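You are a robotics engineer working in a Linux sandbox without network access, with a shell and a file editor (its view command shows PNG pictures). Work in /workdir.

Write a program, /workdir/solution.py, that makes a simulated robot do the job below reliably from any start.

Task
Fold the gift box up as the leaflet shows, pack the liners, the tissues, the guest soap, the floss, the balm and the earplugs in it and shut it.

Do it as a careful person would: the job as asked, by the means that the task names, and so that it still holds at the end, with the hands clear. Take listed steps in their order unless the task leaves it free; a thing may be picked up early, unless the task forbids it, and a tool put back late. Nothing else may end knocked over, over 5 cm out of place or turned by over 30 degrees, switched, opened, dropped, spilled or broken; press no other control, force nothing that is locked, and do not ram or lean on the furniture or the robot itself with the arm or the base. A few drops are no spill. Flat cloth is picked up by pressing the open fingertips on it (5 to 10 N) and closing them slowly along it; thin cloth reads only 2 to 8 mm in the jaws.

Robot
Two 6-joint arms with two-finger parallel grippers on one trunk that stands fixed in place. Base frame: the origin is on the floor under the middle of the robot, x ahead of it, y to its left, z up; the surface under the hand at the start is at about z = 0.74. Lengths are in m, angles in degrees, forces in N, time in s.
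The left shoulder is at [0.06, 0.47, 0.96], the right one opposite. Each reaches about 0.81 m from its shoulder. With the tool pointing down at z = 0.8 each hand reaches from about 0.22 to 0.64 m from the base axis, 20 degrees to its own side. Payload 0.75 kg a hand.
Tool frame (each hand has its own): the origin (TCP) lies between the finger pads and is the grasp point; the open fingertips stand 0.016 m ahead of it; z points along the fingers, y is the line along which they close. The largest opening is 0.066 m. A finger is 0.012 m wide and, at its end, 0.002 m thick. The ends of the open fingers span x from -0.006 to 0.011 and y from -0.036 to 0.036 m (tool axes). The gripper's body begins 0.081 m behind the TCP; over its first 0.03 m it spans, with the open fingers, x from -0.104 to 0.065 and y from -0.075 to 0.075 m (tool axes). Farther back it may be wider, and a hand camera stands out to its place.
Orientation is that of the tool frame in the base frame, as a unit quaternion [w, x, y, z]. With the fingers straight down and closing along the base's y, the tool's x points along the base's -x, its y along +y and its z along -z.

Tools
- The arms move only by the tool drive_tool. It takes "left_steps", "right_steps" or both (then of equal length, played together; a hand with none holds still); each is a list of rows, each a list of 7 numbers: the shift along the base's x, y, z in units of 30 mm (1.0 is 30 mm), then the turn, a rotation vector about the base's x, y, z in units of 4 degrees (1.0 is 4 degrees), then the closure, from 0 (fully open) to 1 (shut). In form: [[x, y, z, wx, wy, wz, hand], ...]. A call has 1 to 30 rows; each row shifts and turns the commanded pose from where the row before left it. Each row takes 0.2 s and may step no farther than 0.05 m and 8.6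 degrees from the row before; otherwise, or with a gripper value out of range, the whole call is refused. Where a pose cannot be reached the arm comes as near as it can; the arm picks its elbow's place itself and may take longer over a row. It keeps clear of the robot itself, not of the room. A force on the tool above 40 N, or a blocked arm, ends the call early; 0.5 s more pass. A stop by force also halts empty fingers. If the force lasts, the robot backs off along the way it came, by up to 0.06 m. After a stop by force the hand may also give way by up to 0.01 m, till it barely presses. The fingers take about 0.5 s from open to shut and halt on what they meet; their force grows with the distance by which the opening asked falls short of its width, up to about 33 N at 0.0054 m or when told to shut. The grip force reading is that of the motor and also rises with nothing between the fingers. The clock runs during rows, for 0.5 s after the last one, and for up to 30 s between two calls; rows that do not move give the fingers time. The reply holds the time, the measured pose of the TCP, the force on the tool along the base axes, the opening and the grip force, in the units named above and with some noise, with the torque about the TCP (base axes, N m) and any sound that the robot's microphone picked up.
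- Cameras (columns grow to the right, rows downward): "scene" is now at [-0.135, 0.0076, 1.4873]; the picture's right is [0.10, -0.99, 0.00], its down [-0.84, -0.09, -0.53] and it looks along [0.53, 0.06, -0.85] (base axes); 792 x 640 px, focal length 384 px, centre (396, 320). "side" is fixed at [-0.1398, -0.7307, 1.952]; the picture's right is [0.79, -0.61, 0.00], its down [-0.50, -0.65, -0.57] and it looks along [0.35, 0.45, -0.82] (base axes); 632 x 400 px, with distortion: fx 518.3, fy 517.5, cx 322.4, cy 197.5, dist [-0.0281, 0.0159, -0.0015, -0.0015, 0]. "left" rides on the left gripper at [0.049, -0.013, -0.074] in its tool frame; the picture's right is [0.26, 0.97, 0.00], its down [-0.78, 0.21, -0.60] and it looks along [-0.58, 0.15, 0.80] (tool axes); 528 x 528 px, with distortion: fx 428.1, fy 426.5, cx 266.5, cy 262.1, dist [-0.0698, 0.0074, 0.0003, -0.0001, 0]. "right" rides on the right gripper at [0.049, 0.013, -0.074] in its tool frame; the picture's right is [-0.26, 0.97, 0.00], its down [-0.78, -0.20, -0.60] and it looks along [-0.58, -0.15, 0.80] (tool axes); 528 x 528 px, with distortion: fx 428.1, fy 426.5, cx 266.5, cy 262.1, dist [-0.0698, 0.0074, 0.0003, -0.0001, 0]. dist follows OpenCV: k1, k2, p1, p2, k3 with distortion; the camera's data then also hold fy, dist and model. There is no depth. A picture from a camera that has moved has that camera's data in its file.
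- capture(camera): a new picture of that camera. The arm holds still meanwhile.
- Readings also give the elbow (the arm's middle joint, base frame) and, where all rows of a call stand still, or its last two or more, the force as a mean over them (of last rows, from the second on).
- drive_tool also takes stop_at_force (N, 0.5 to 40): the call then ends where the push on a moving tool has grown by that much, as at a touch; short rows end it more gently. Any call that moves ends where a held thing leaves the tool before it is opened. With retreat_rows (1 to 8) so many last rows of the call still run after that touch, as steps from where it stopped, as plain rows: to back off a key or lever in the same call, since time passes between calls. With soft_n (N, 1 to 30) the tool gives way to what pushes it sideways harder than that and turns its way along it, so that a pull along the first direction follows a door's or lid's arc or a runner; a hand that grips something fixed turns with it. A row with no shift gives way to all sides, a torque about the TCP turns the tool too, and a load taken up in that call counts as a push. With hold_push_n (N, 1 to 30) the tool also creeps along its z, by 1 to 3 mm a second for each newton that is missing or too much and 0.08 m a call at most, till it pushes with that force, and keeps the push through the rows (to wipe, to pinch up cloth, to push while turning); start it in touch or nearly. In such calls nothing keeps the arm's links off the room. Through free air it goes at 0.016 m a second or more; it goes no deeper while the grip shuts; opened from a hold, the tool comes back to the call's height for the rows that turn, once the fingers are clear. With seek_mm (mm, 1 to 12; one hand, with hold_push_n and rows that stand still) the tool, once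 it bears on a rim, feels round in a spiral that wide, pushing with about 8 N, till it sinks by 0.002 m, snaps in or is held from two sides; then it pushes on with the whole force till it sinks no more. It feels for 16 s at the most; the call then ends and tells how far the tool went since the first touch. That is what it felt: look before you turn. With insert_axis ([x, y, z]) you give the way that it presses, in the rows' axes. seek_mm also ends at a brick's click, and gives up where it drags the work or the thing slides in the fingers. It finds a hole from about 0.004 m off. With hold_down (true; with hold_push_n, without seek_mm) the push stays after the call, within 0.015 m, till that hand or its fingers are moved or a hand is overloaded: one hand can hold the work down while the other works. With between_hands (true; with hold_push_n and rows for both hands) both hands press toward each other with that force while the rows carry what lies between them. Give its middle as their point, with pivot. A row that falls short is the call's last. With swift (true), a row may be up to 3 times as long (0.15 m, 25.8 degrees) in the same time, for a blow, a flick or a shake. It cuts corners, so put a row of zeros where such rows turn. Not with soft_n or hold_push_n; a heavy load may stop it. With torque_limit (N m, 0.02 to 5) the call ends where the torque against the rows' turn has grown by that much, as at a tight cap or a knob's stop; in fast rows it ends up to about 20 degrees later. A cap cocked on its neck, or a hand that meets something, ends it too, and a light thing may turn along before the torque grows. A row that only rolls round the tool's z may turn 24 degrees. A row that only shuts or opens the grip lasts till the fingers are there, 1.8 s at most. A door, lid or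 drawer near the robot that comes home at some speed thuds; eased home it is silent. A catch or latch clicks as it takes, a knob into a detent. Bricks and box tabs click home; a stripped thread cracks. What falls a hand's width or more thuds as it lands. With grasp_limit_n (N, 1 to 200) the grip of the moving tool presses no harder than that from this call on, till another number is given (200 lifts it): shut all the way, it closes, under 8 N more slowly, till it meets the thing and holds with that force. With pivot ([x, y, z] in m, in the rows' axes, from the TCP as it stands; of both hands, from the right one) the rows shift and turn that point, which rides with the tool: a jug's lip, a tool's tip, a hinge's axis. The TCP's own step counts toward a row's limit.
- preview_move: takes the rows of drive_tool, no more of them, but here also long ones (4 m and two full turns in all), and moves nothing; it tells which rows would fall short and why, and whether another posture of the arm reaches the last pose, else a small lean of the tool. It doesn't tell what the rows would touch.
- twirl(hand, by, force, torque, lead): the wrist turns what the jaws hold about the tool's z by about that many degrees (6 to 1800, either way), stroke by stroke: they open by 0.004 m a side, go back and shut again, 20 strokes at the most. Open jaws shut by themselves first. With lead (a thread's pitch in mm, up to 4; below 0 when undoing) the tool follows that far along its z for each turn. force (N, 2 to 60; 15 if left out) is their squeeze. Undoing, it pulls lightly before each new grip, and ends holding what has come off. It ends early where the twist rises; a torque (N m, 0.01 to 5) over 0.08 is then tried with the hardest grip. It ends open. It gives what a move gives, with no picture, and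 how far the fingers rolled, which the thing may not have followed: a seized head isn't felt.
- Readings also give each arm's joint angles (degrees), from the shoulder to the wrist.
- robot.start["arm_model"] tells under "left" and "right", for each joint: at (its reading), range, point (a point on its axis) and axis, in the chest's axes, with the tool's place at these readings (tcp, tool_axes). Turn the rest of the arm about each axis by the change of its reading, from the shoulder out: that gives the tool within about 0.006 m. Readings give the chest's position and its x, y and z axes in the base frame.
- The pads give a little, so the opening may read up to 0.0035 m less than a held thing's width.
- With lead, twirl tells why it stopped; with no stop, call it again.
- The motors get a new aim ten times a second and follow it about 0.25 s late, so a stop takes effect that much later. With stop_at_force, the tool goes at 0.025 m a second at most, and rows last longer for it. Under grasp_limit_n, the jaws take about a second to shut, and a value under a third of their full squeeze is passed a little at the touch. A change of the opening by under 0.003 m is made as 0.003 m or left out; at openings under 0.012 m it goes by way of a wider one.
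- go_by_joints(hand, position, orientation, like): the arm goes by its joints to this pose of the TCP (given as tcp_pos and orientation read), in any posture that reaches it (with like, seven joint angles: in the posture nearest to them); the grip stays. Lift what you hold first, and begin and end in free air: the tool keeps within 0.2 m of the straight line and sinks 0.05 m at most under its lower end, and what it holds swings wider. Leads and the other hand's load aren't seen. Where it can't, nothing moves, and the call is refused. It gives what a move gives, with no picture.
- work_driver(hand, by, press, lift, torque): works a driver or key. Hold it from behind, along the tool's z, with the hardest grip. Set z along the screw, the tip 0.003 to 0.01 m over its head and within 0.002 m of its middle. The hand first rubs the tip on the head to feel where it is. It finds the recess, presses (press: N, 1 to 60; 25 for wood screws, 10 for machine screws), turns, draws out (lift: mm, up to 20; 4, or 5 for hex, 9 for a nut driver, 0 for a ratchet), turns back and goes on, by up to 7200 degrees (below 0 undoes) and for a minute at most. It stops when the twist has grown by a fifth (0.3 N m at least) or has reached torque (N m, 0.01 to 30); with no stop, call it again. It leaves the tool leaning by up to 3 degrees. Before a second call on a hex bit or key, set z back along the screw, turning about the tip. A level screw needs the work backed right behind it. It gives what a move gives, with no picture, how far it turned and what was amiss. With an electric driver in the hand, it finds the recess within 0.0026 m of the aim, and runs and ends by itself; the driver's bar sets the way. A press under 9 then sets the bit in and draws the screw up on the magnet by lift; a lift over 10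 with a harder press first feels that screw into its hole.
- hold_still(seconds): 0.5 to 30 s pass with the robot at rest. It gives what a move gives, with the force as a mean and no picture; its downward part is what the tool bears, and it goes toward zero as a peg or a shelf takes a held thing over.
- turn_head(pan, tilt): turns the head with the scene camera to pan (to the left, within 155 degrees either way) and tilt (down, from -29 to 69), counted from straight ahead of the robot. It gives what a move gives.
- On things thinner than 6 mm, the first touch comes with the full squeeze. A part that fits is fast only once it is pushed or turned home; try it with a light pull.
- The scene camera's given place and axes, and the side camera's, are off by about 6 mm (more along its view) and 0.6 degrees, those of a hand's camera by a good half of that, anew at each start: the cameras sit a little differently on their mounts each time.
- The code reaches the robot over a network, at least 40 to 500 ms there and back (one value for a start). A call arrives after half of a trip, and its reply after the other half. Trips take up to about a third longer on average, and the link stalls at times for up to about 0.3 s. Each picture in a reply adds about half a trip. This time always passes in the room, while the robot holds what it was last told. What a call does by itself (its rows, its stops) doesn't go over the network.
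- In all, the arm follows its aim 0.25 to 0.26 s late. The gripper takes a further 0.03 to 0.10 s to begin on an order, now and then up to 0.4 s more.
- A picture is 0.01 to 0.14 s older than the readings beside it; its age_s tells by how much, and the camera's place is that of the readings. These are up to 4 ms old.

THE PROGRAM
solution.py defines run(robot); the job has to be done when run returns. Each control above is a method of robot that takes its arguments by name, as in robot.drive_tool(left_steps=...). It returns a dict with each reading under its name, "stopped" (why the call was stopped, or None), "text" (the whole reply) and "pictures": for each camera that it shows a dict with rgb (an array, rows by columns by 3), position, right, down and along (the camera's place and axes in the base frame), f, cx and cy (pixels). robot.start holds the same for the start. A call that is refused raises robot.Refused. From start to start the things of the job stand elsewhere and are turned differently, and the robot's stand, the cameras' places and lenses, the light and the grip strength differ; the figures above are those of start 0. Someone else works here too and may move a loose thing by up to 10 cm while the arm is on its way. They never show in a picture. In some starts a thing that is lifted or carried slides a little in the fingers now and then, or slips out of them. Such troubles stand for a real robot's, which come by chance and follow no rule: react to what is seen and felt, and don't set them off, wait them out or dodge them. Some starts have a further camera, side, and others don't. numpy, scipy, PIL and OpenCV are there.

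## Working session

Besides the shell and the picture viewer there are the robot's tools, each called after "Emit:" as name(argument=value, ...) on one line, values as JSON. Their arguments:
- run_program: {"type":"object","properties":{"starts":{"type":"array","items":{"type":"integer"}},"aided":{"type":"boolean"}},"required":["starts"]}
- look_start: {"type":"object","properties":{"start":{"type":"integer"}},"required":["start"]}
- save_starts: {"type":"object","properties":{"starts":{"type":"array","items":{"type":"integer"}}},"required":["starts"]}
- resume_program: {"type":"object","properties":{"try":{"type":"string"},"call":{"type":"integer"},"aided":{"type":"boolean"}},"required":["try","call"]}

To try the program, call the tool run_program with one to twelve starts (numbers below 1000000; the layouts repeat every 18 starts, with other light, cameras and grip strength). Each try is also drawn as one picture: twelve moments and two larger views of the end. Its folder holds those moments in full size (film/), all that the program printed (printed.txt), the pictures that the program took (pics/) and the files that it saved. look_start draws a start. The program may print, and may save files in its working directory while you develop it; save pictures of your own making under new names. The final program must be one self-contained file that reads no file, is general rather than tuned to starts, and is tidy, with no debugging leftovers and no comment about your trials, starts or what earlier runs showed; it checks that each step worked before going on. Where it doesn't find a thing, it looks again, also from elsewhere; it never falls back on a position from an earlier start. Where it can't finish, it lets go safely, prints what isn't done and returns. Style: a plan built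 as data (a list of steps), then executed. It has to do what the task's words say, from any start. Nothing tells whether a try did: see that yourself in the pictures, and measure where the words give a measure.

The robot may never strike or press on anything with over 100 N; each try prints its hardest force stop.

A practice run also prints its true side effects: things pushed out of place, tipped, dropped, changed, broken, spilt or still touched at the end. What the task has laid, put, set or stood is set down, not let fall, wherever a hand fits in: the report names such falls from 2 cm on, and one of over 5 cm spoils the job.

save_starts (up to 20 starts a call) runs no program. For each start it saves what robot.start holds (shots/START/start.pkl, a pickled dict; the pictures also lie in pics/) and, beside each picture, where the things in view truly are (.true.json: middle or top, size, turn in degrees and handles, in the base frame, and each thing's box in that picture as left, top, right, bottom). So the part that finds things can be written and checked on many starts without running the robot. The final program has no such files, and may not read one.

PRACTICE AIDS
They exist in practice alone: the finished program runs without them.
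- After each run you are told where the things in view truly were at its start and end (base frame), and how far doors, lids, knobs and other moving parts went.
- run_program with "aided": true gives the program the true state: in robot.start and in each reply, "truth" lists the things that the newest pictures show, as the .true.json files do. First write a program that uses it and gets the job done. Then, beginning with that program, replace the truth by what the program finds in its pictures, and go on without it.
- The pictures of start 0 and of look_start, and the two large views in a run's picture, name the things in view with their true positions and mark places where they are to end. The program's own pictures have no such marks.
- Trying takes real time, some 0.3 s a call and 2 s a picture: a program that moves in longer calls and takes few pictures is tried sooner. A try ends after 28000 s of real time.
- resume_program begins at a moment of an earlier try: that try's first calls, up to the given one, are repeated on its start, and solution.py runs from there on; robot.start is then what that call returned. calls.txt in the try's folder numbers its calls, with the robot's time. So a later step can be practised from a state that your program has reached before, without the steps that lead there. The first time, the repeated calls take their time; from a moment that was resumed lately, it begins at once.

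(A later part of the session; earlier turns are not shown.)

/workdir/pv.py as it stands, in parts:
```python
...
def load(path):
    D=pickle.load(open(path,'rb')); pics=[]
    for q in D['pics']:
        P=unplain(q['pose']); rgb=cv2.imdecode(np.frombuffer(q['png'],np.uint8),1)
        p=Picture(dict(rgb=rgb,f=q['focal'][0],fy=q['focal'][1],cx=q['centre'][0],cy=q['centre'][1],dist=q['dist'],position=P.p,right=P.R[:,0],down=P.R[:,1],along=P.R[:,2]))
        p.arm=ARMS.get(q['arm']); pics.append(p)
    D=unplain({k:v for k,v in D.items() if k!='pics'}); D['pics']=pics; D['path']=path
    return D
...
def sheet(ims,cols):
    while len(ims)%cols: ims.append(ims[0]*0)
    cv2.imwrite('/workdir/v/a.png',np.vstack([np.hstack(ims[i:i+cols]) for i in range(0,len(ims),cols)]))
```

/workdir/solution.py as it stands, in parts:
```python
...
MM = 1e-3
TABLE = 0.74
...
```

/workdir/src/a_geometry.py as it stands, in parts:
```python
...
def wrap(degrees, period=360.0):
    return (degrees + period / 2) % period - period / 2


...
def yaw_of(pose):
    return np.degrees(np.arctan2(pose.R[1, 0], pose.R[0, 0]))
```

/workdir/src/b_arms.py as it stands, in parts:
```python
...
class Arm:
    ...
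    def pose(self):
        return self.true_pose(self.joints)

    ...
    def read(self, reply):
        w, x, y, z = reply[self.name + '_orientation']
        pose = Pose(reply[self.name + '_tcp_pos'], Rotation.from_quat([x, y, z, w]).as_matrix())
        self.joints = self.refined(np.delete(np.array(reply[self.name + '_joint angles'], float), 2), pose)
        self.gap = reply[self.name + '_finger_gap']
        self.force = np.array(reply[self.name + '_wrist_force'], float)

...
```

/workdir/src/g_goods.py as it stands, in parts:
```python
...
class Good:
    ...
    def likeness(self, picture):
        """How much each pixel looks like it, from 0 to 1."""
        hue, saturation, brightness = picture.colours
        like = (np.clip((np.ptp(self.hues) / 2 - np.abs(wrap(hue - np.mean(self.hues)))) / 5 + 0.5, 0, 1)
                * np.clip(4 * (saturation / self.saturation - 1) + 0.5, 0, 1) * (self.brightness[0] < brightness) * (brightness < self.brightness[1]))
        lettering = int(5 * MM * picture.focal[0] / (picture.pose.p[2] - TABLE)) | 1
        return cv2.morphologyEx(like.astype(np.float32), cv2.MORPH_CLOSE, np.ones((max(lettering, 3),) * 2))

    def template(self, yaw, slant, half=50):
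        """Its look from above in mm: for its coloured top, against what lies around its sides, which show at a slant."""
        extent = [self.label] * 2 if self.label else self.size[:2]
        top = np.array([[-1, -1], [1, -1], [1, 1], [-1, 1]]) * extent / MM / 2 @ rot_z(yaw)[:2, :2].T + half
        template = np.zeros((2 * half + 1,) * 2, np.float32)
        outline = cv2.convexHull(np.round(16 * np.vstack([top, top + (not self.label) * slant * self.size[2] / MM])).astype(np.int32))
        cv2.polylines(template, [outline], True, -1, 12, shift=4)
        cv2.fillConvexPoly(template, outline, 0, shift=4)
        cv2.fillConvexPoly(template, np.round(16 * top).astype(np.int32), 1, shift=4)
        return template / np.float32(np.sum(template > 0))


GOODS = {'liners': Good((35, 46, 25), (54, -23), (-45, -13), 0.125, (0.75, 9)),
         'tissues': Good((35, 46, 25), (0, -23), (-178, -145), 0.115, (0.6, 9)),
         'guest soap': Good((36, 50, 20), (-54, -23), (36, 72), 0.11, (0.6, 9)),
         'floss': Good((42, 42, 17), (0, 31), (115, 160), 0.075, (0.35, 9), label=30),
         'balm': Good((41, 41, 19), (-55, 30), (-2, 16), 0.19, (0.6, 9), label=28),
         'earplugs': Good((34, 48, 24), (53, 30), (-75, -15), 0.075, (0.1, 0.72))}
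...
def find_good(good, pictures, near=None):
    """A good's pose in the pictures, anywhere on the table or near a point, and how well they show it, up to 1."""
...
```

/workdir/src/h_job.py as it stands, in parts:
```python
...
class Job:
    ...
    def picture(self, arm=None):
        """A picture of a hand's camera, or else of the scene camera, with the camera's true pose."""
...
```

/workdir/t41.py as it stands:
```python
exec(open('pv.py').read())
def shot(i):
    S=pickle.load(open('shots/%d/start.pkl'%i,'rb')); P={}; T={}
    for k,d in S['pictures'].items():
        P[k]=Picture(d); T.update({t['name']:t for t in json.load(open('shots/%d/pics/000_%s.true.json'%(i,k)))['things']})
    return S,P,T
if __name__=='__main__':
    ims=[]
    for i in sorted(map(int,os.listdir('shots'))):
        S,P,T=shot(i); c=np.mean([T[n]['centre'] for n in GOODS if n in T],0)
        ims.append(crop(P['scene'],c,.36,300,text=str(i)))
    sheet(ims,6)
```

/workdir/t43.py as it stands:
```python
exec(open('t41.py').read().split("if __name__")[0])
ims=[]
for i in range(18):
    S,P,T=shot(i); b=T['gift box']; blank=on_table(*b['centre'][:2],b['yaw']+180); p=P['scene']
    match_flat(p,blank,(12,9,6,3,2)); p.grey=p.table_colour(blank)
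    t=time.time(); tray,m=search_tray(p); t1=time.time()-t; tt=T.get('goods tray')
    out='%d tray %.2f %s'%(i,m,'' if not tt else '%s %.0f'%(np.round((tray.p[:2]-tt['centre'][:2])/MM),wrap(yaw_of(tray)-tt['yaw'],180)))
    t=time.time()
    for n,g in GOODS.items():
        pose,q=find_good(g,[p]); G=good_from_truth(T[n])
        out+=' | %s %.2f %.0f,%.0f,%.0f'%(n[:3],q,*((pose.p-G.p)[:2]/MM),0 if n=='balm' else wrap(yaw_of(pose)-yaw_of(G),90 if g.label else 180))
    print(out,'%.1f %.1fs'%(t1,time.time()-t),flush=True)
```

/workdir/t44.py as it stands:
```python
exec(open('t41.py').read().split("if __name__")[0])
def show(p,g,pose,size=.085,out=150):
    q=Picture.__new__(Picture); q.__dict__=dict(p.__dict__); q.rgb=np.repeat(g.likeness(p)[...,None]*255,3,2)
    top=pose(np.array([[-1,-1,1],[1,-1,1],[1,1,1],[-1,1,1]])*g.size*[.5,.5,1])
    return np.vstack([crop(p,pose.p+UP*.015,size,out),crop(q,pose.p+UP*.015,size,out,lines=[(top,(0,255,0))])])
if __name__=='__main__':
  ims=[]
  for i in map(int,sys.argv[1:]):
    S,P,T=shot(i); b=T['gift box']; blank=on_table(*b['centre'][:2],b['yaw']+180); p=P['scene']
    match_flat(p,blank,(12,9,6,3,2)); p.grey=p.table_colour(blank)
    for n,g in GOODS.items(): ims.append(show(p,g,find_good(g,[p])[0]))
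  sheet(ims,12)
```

View /workdir/v/a.png

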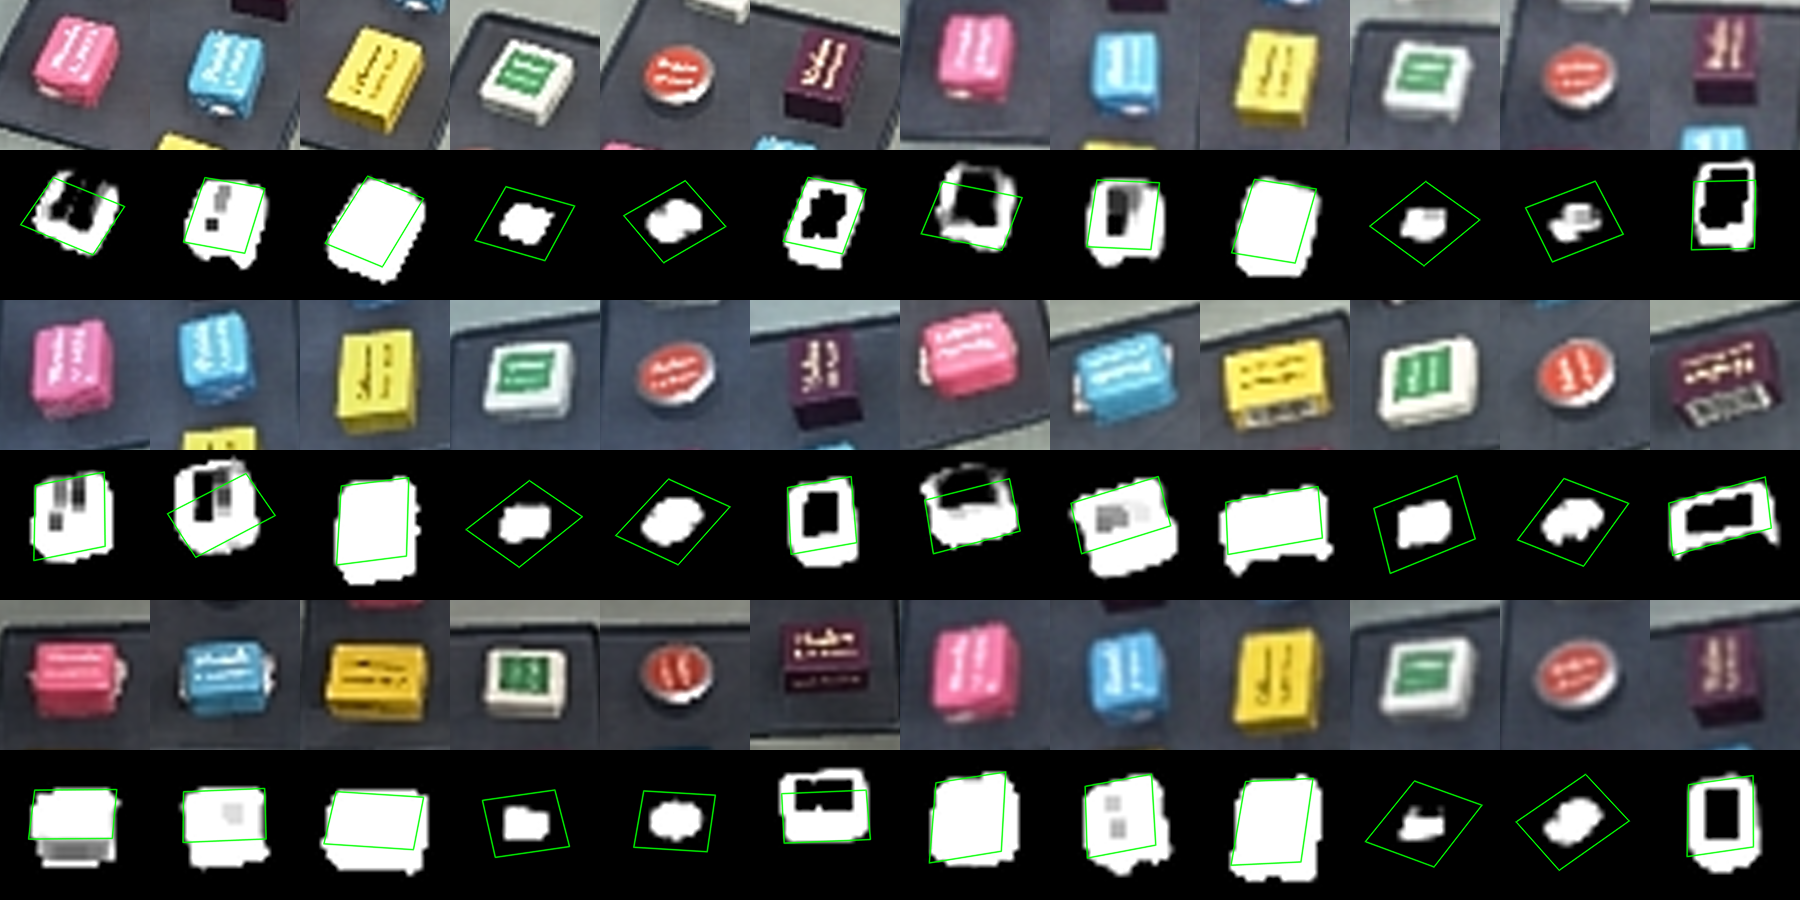

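```bash
cd /workdir; python3 - <<'E'
s=open('src/g_goods.py').read()
s=s.replace("""        lettering = int(5 * MM * picture.focal[0] / (picture.pose.p[2] - TABLE)) | 1
        return cv2.morphologyEx(like.astype(np.float32), cv2.MORPH_CLOSE, np.ones((max(lettering, 3),) * 2))
""","""        lettering = int(0.022 * picture.focal[0] / (picture.pose.p[2] - TABLE)) | 1
        return cv2.morphologyEx(like.astype(np.float32), cv2.MORPH_CLOSE, np.ones((lettering, lettering)))
""")
s=s.replace("cv2.fillConvexPoly(template, outline, 0, shift=4)","cv2.fillConvexPoly(template, outline, 0.3, shift=4)")
s=s.replace("np.float32(np.sum(template > 0))","template[template > 0].sum()")
s=s.replace("0.075, (0.35, 9), label=30)","0.06, (0.35, 9), label=27)").replace("0.19, (0.6, 9), label=28","0.18, (0.6, 9), label=27")
open('src/g_goods.py','w').write(s)
E
python3 t43.py | cut -d'|' -f2-; cat > t45.py <<'E'
exec(open('t44.py').read().rsplit("if __name__")[0])
ims=[]
for f in [f for a in sys.argv[1:] for f in sorted(glob.glob('runs/'+a+'.pkl'))]:
    D=load(f)
    if D['kind'] not in('goods','hover'): continue
    for p in D['pics']:
        if not hasattr(p,'g'): 
            px=p.rgb.reshape(-1,3); px=px[(px.max(1)>120)&(px[:,1]>px[:,0]+4)]; c=np.median(px,0); p.grey=c/c.mean()
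    out=f[5:-4]+' '+D['kind']
    for n,g in GOODS.items():
        if D['kind']=='hover' and n!=D['name']: continue
        G=D['goods'][n]; pose,q=find_good(g,D['pics'],G.p if D['kind']=='hover' else None)
        out+=' | %s %.2f %.0f,%.0f,%.0f'%(n[:3],q,*((pose.p-G.p)[:2]/MM),0 if n=='balm' else wrap(yaw_of(pose)-yaw_of(G),90 if g.label else 180))
        if D['kind']=='hover': ims.append(show(D['pics'][-1],g,pose))
        elif f.endswith('432.pkl'): ims.append(show(D['pics'][0],g,pose))
    print(out)
sheet(ims,12)
E
python3 t45.py '087_start12/see_*'
```

```text
 lin 0.75 -6,1,2 | tis 0.88 0,1,0 | gue 0.90 2,0,-4 | flo 0.82 1,1,-0 | bal 0.78 2,2,0 | ear 0.86 1,0,2 0.2 0.5s
 lin 0.72 -1,-1,0 | tis 0.87 5,-2,-4 | gue 0.90 5,-1,2 | flo 0.82 5,0,2 | bal 0.78 5,1,0 | ear 0.84 5,0,-2 0.2 0.5s
 lin 0.88 4,0,3 | tis 0.88 4,0,-1 | gue 0.85 4,1,-3 | flo 0.76 3,-1,0 | bal 0.76 3,0,0 | ear 0.90 2,0,1 0.2 0.5s
 lin 0.87 -2,0,0 | tis 0.88 1,1,2 | gue 0.92 2,0,-3 | flo 0.61 -2,1,-10 | bal 0.73 0,1,0 | ear 0.85 0,0,4 0.2 0.4s
 lin 0.66 -1,-1,0 | tis 0.85 1,0,1 | gue 0.91 0,0,2 | flo 0.78 1,0,-2 | bal 0.79 1,2,0 | ear 0.88 -1,0,3 0.2 0.4s
 lin 0.79 -4,0,0 | tis 0.86 0,-1,2 | gue 0.88 1,1,2 | flo 0.79 0,0,-2 | bal 0.72 0,0,0 | ear 0.79 -2,0,-2 0.2 0.4s
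 lin 0.75 -3,-1,1 | tis 0.87 0,0,2 | gue 0.87 0,0,-0 | flo 0.73 -1,1,-2 | bal 0.75 -1,1,0 | ear 0.85 -1,0,1 0.2 0.4s
 lin 0.69 -1,-1,6 | tis 0.84 2,0,-6 | gue 0.90 3,0,-5 | flo 0.74 3,-1,-9 | bal 0.63 4,1,0 | ear 0.83 1,0,4 0.2 0.4s
 lin 0.83 -5,-2,2 | tis 0.89 -1,0,-7 | gue 0.92 2,0,1 | flo 0.79 0,0,2 | bal 0.80 0,1,0 | ear 0.86 2,1,2 0.2 0.4s
 lin 0.80 3,-2,2 | tis 0.87 5,-1,1 | gue 0.92 6,-1,-1 | flo 0.77 3,-1,0 | bal 0.78 4,0,0 | ear 0.87 3,0,0 0.2 0.4s
 lin 0.79 -4,-1,3 | tis 0.85 -2,1,-4 | gue 0.93 -1,0,2 | flo 0.84 -2,1,0 | bal 0.80 -2,1,0 | ear 0.82 -2,2,1 0.2 0.4s
 lin 0.61 -4,0,-65 | tis 0.85 2,-1,1 | gue 0.87 5,1,-1 | flo 0.81 1,0,0 | bal 0.75 2,2,0 | ear 0.78 1,0,-2 0.2 0.4s
 lin 0.77 -4,-5,86 | tis 0.85 0,1,2 | gue 0.89 3,0,-0 | flo 0.77 0,1,-2 | bal 0.77 1,1,0 | ear 0.81 0,0,4 0.2 0.4s
 lin 0.81 0,-1,4 | tis 0.88 2,0,-3 | gue 0.92 4,0,0 | flo 0.76 1,0,-6 | bal 0.79 3,2,0 | ear 0.84 0,0,2 0.2 0.4s
 lin 0.83 -2,-1,2 | tis 0.86 0,1,-2 | gue 0.94 0,0,-1 | flo 0.84 -1,1,0 | bal 0.80 -1,0,0 | ear 0.88 -1,1,-2 0.2 0.4s
 lin 0.73 4,1,0 | tis 0.81 5,2,2 | gue 0.85 5,2,2 | flo 0.82 3,1,-4 | bal 0.79 4,1,0 | ear 0.86 2,1,1 0.2 0.4s
 lin 0.84 -2,1,3 | tis 0.86 -2,0,-1 | gue 0.89 0,2,-0 | flo 0.83 -1,-1,3 | bal 0.74 0,1,0 | ear 0.83 -3,0,1 0.2 0.4s
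 lin 0.87 4,-1,2 | tis 0.86 5,-2,0 | gue 0.89 6,-1,3 | flo 0.66 4,0,14 | bal 0.77 6,0,0 | ear 0.84 4,-1,-3 0.2 0.4sTraceback (most recent call last):
  File "/workdir/t45.py", line 1, in <module>
    exec(open('t44.py').read().rsplit("if __name__")[0])
    ~~~~^^^^^^^^^^^^^^^^^^^^^^^^^^^^^^^^^^^^^^^^^^^^^^^^
  File "<string>", line 1
    exec(open('t41.py').read().split("
                                     ^
SyntaxError: unterminated string literal (detected at line 1)
```

View /workdir/v/a.png

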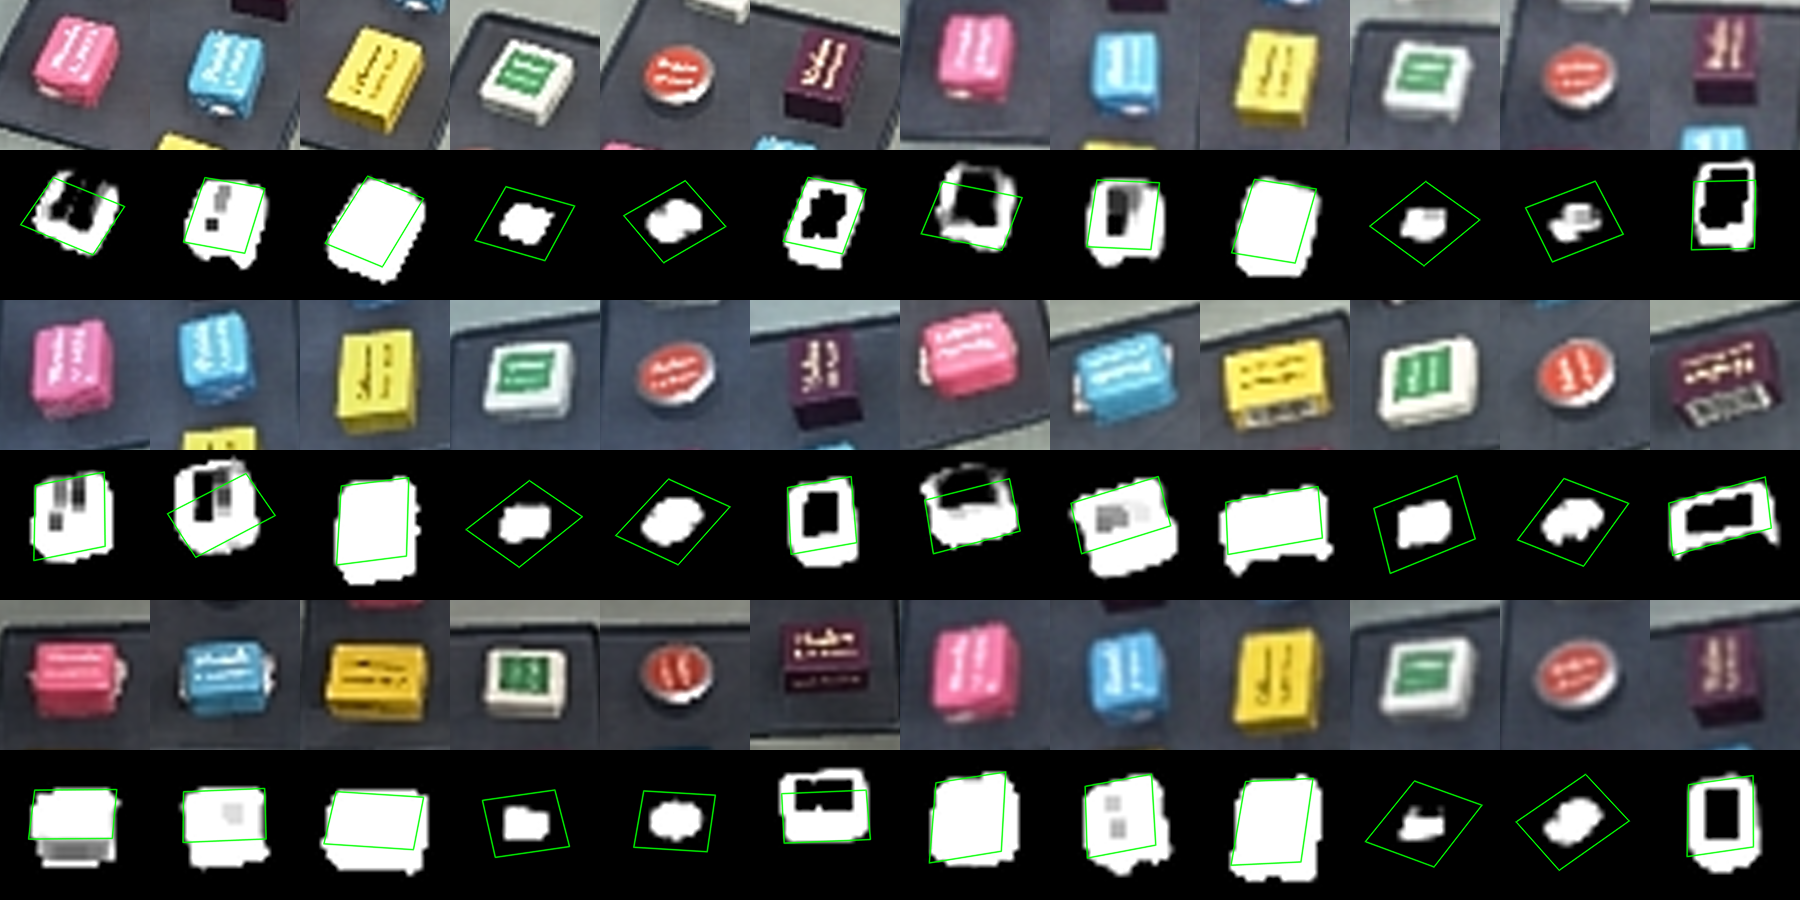

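```bash
cd /workdir; sed -i 's/(-45, -13), 0.125/(-50, -14), 0.095/' src/g_goods.py; python3 t43.py | cut -d'|' -f2 | tr '\n' ' '; sed -i "1s/.*/exec(open('t44.py').read().rsplit('if __name__',1)[0])/" t45.py; python3 - <<'E'
s=open('/workdir/t45.py').read()
s=s.replace("sheet(ims,12)","""D=load('runs/087_start12/see_432.pkl'); p=D['pics'][0]; px=p.rgb.reshape(-1,3); px=px[(px.max(1)>120)&(px[:,1]>px[:,0]+4)]; c=np.median(px,0); p.grey=c/c.mean()
top=np.hstack(ims[:12]); low=np.hstack([cv2.resize((g.likeness(p)*255).astype(np.uint8)[100:450,250:600],(300,300),interpolation=cv2.INTER_AREA) for g in GOODS.values()])
cv2.imwrite('v/a.png',np.vstack([top,cv2.cvtColor(low,cv2.COLOR_GRAY2BGR)]))""")
open('/workdir/t45.py','w').write(s)
E
python3 t45.py '087_start12/see_*'
```

```text
 lin 0.87 -1,0,2   lin 0.87 2,-2,-2   lin 0.89 4,-1,3   lin 0.88 -2,0,0   lin 0.59 0,-1,-2   lin 0.85 -3,0,0   lin 0.78 -3,-1,3   lin 0.89 4,0,-2   lin 0.86 -3,-2,2   lin 0.79 3,-2,2   lin 0.75 -4,-1,3   lin 0.89 2,-1,0   lin 0.82 -2,0,-4   lin 0.75 1,-1,4   lin 0.83 -3,0,2   lin 0.74 4,1,-2   lin 0.85 -2,0,-2   lin 0.85 4,-1,-1  087_start12/see_352 goods | lin 0.82 -0,0,3 | tis 0.85 -1,1,-1 | gue 0.89 2,1,-3 | flo 0.94 0,1,1 | bal 0.82 1,0,0 | ear 0.89 1,-0,1
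087_start12/see_354 hover | lin 0.71 1,0,-4
087_start12/see_368 goods | lin 0.68 -1,1,-5 | tis 0.86 0,1,-1 | gue 0.88 2,1,-3 | flo 0.94 0,1,1 | bal 0.81 1,0,0 | ear 0.87 1,-0,1
087_start12/see_370 hover | tis 0.81 -2,1,-1
087_start12/see_384 goods | lin 0.70 -2,1,-12 | tis 0.57 -3,-1,-5 | gue 0.89 3,1,-3 | flo 0.94 0,1,1 | bal 0.81 1,0,0 | ear 0.90 1,-0,1
087_start12/see_386 hover | gue 0.95 1,1,-0
087_start12/see_400 goods | lin 0.70 -2,1,-5 | tis 0.57 -2,3,-12 | gue 0.87 0,-1,-1 | flo 0.93 2,1,1 | bal 0.82 1,0,0 | ear 0.90 1,-0,1
087_start12/see_402 hover | flo 0.94 0,2,1
087_start12/see_416 goods | lin 0.72 -2,-0,-5 | tis 0.57 -3,0,-5 | gue 0.86 0,0,-1 | flo 0.83 1,-1,0 | bal 0.81 1,0,0 | ear 0.90 1,-0,1
087_start12/see_418 hover | bal 0.82 0,1,0
087_start12/see_432 goods | lin 0.71 -1,2,-5 | tis 0.60 -2,2,-5 | gue 0.88 1,0,-1 | flo 0.81 1,0,2 | bal 0.79 3,0,0 | ear 0.90 1,-0,1
087_start12/see_434 hover | ear 0.92 0,1,1
```

View /workdir/v/a.png

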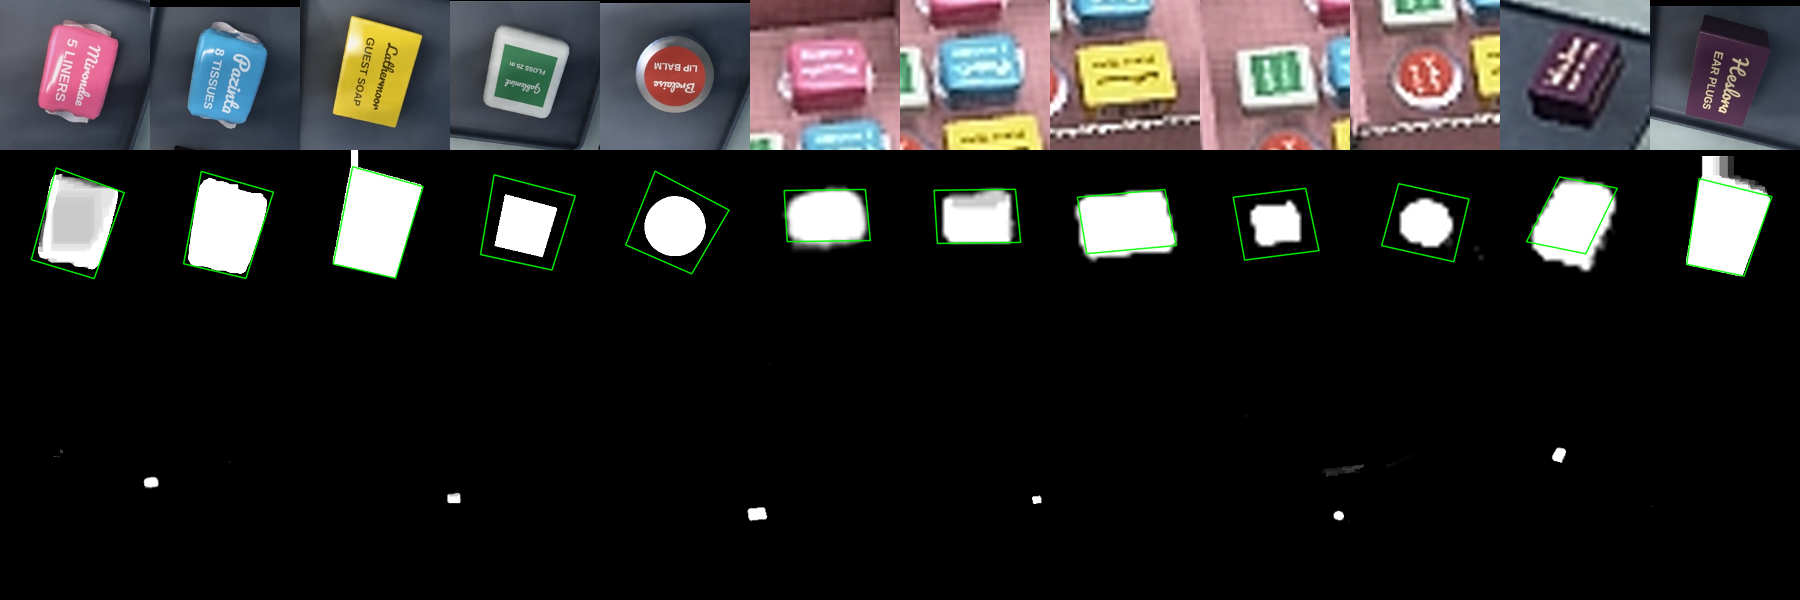

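```bash
cd /workdir; grep -h -i click runs/0[6-9]*/log.txt | cut -c1-200 | tail -20; cat runs/087_start12/log.txt | grep -v '^$' | tr -s ' ' | cut -c1-200 | tail -50; cat runs/095_start12/printed.txt | tail -5; ls runs/095_start12
```

```text
   #318 drive_tool: heard: click, click
   3 t 940 L [-2.  -0.6 -1.7] [-3.6  6.4  8.2] 20 R [ 2.2 -2.   4.6] [ 3.4  0.7 -4.8] 40 ['heard: click, click']
   #324 drive_tool: heard: click, click
== 11 press the inner wall down till its tabs click (#193)
press the inner wall down till its tabs click: an arm was stopped: stopped in row 17 (left hand): the force on the tool passed its limit at 40 N (the readings are from after the stop); the commanded p
press the inner wall down till its tabs click: an arm was stopped: stopped in row 18 (left hand): the force on the tool passed its limit at 40 N (the readings are from after the stop); the commanded p
press the inner wall down till its tabs click: an arm was stopped: stopped in row 22 (left hand): the force on the tool passed its limit at 40 N (the readings are from after the stop); the commanded p
== 11 press the inner wall down till its tabs click (#238)
press the inner wall down till its tabs click: an arm was stopped: stopped in row 5 (left hand): the force on the tool passed its limit at 43 N (the readings are from after the stop); the commanded po
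== 11 press the inner wall down till its tabs click (#226)
== 11 press the inner wall down till its tabs click (#193)
press the inner wall down till its tabs click: the box does not slide
press the inner wall down till its tabs click: the box does not slide
   #256 drive_tool: heard: click, click
   #256 drive_tool: heard: click, click
 #256 drive_tool: heard: click, click
 release #257 l e[ 0 -1 2] F[-7 19 4] g16/16 | [5 2] 0 inner 99 front 90 rim 80 
 off #259 l e[ 0 -2 3] F[-1 1 -7] g30/30 | [5 2] 0 rim 80 inner 99 front 90 
 see #266 t685 [ 342.6 -137.4] 4.8 rim 80 inner 99 front 90 STALE ['side+', 'side-']
== 12 bend the back wall up (#266)
 see #278 t714 [ 401.7 -133.8] 0.7 
 see #292 t760 [ 402.7 -132.2] 1.7 back 21 lid 20 
== 13 fold the far wing in (#292)
 see #308 t811 [ 403.6 -132.3] 2.7 wing+ 82 lid 14 
== 14 fold the near wing in (#308)
 see #323 t856 [ 404.1 -131.9] 2.9 wing- 84 
== 15 fold the flap in (#323)
 see #336 t895 [ 405.7 -128.4] 2.9 flap 73 
== 16 pack the liners (#336)
 see #348 t927 [ 325.8 -110.2] 0.5 back 10 
 see #364 t962 [ 325.8 -110.2] 0.5 
 packed liners [ 54.6 -23.1 3. ] yaw -1 tilt 0
== 17 pack the tissues (#364)
 see #380 t997 [ 326.8 -111.1] 0.5 
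 packed tissues [ -2.4 -22.4 3. ] yaw -1 tilt 0
== 18 pack the guest soap (#380)
 see #396 t1032 [ 326.8 -111.4] 0.5 
 packed guest soap [-54.4 -22.3 3. ] yaw 0 tilt 0
== 19 pack the floss (#396)
 see #412 t1067 [ 326.8 -111.5] 0.5 
 packed floss [-0.6 29.1 3. ] yaw -1 tilt 0
== 20 pack the balm (#412)
 see #428 t1101 [ 325.5 -111.1] 0.9 
 packed balm [-56.1 31.8 3. ] yaw -81 tilt 0
== 21 pack the earplugs (#428)
 see #444 t1134 [ 325.5 -111.1] 0.9 
 packed earplugs [51.9 31.5 3. ] yaw -1 tilt 0
== 22 shut the lid (#444)
 F#450 r[ -5 -24 26]
 see #457 t1176 [304.4 43.2] 13.5 lid 32 flap 60 back 21 
shut the lid: an arm was stopped: right hand out of reach, approached as far as the arm can: row 17 (row 17: joint 2 at its end (1 is at the shoulder); short by 0.009 m and 4.0 degrees)
a.state
calls.txt
film
film.png
log.txt
pics
printed.txt
s13.state
s14.state
s15.state
s16.state
s22.state
s23.state
see_380.pkl
see_392.pkl
see_404.pkl
see_416.pkl
see_428.pkl
see_444.pkl
solution.py
```

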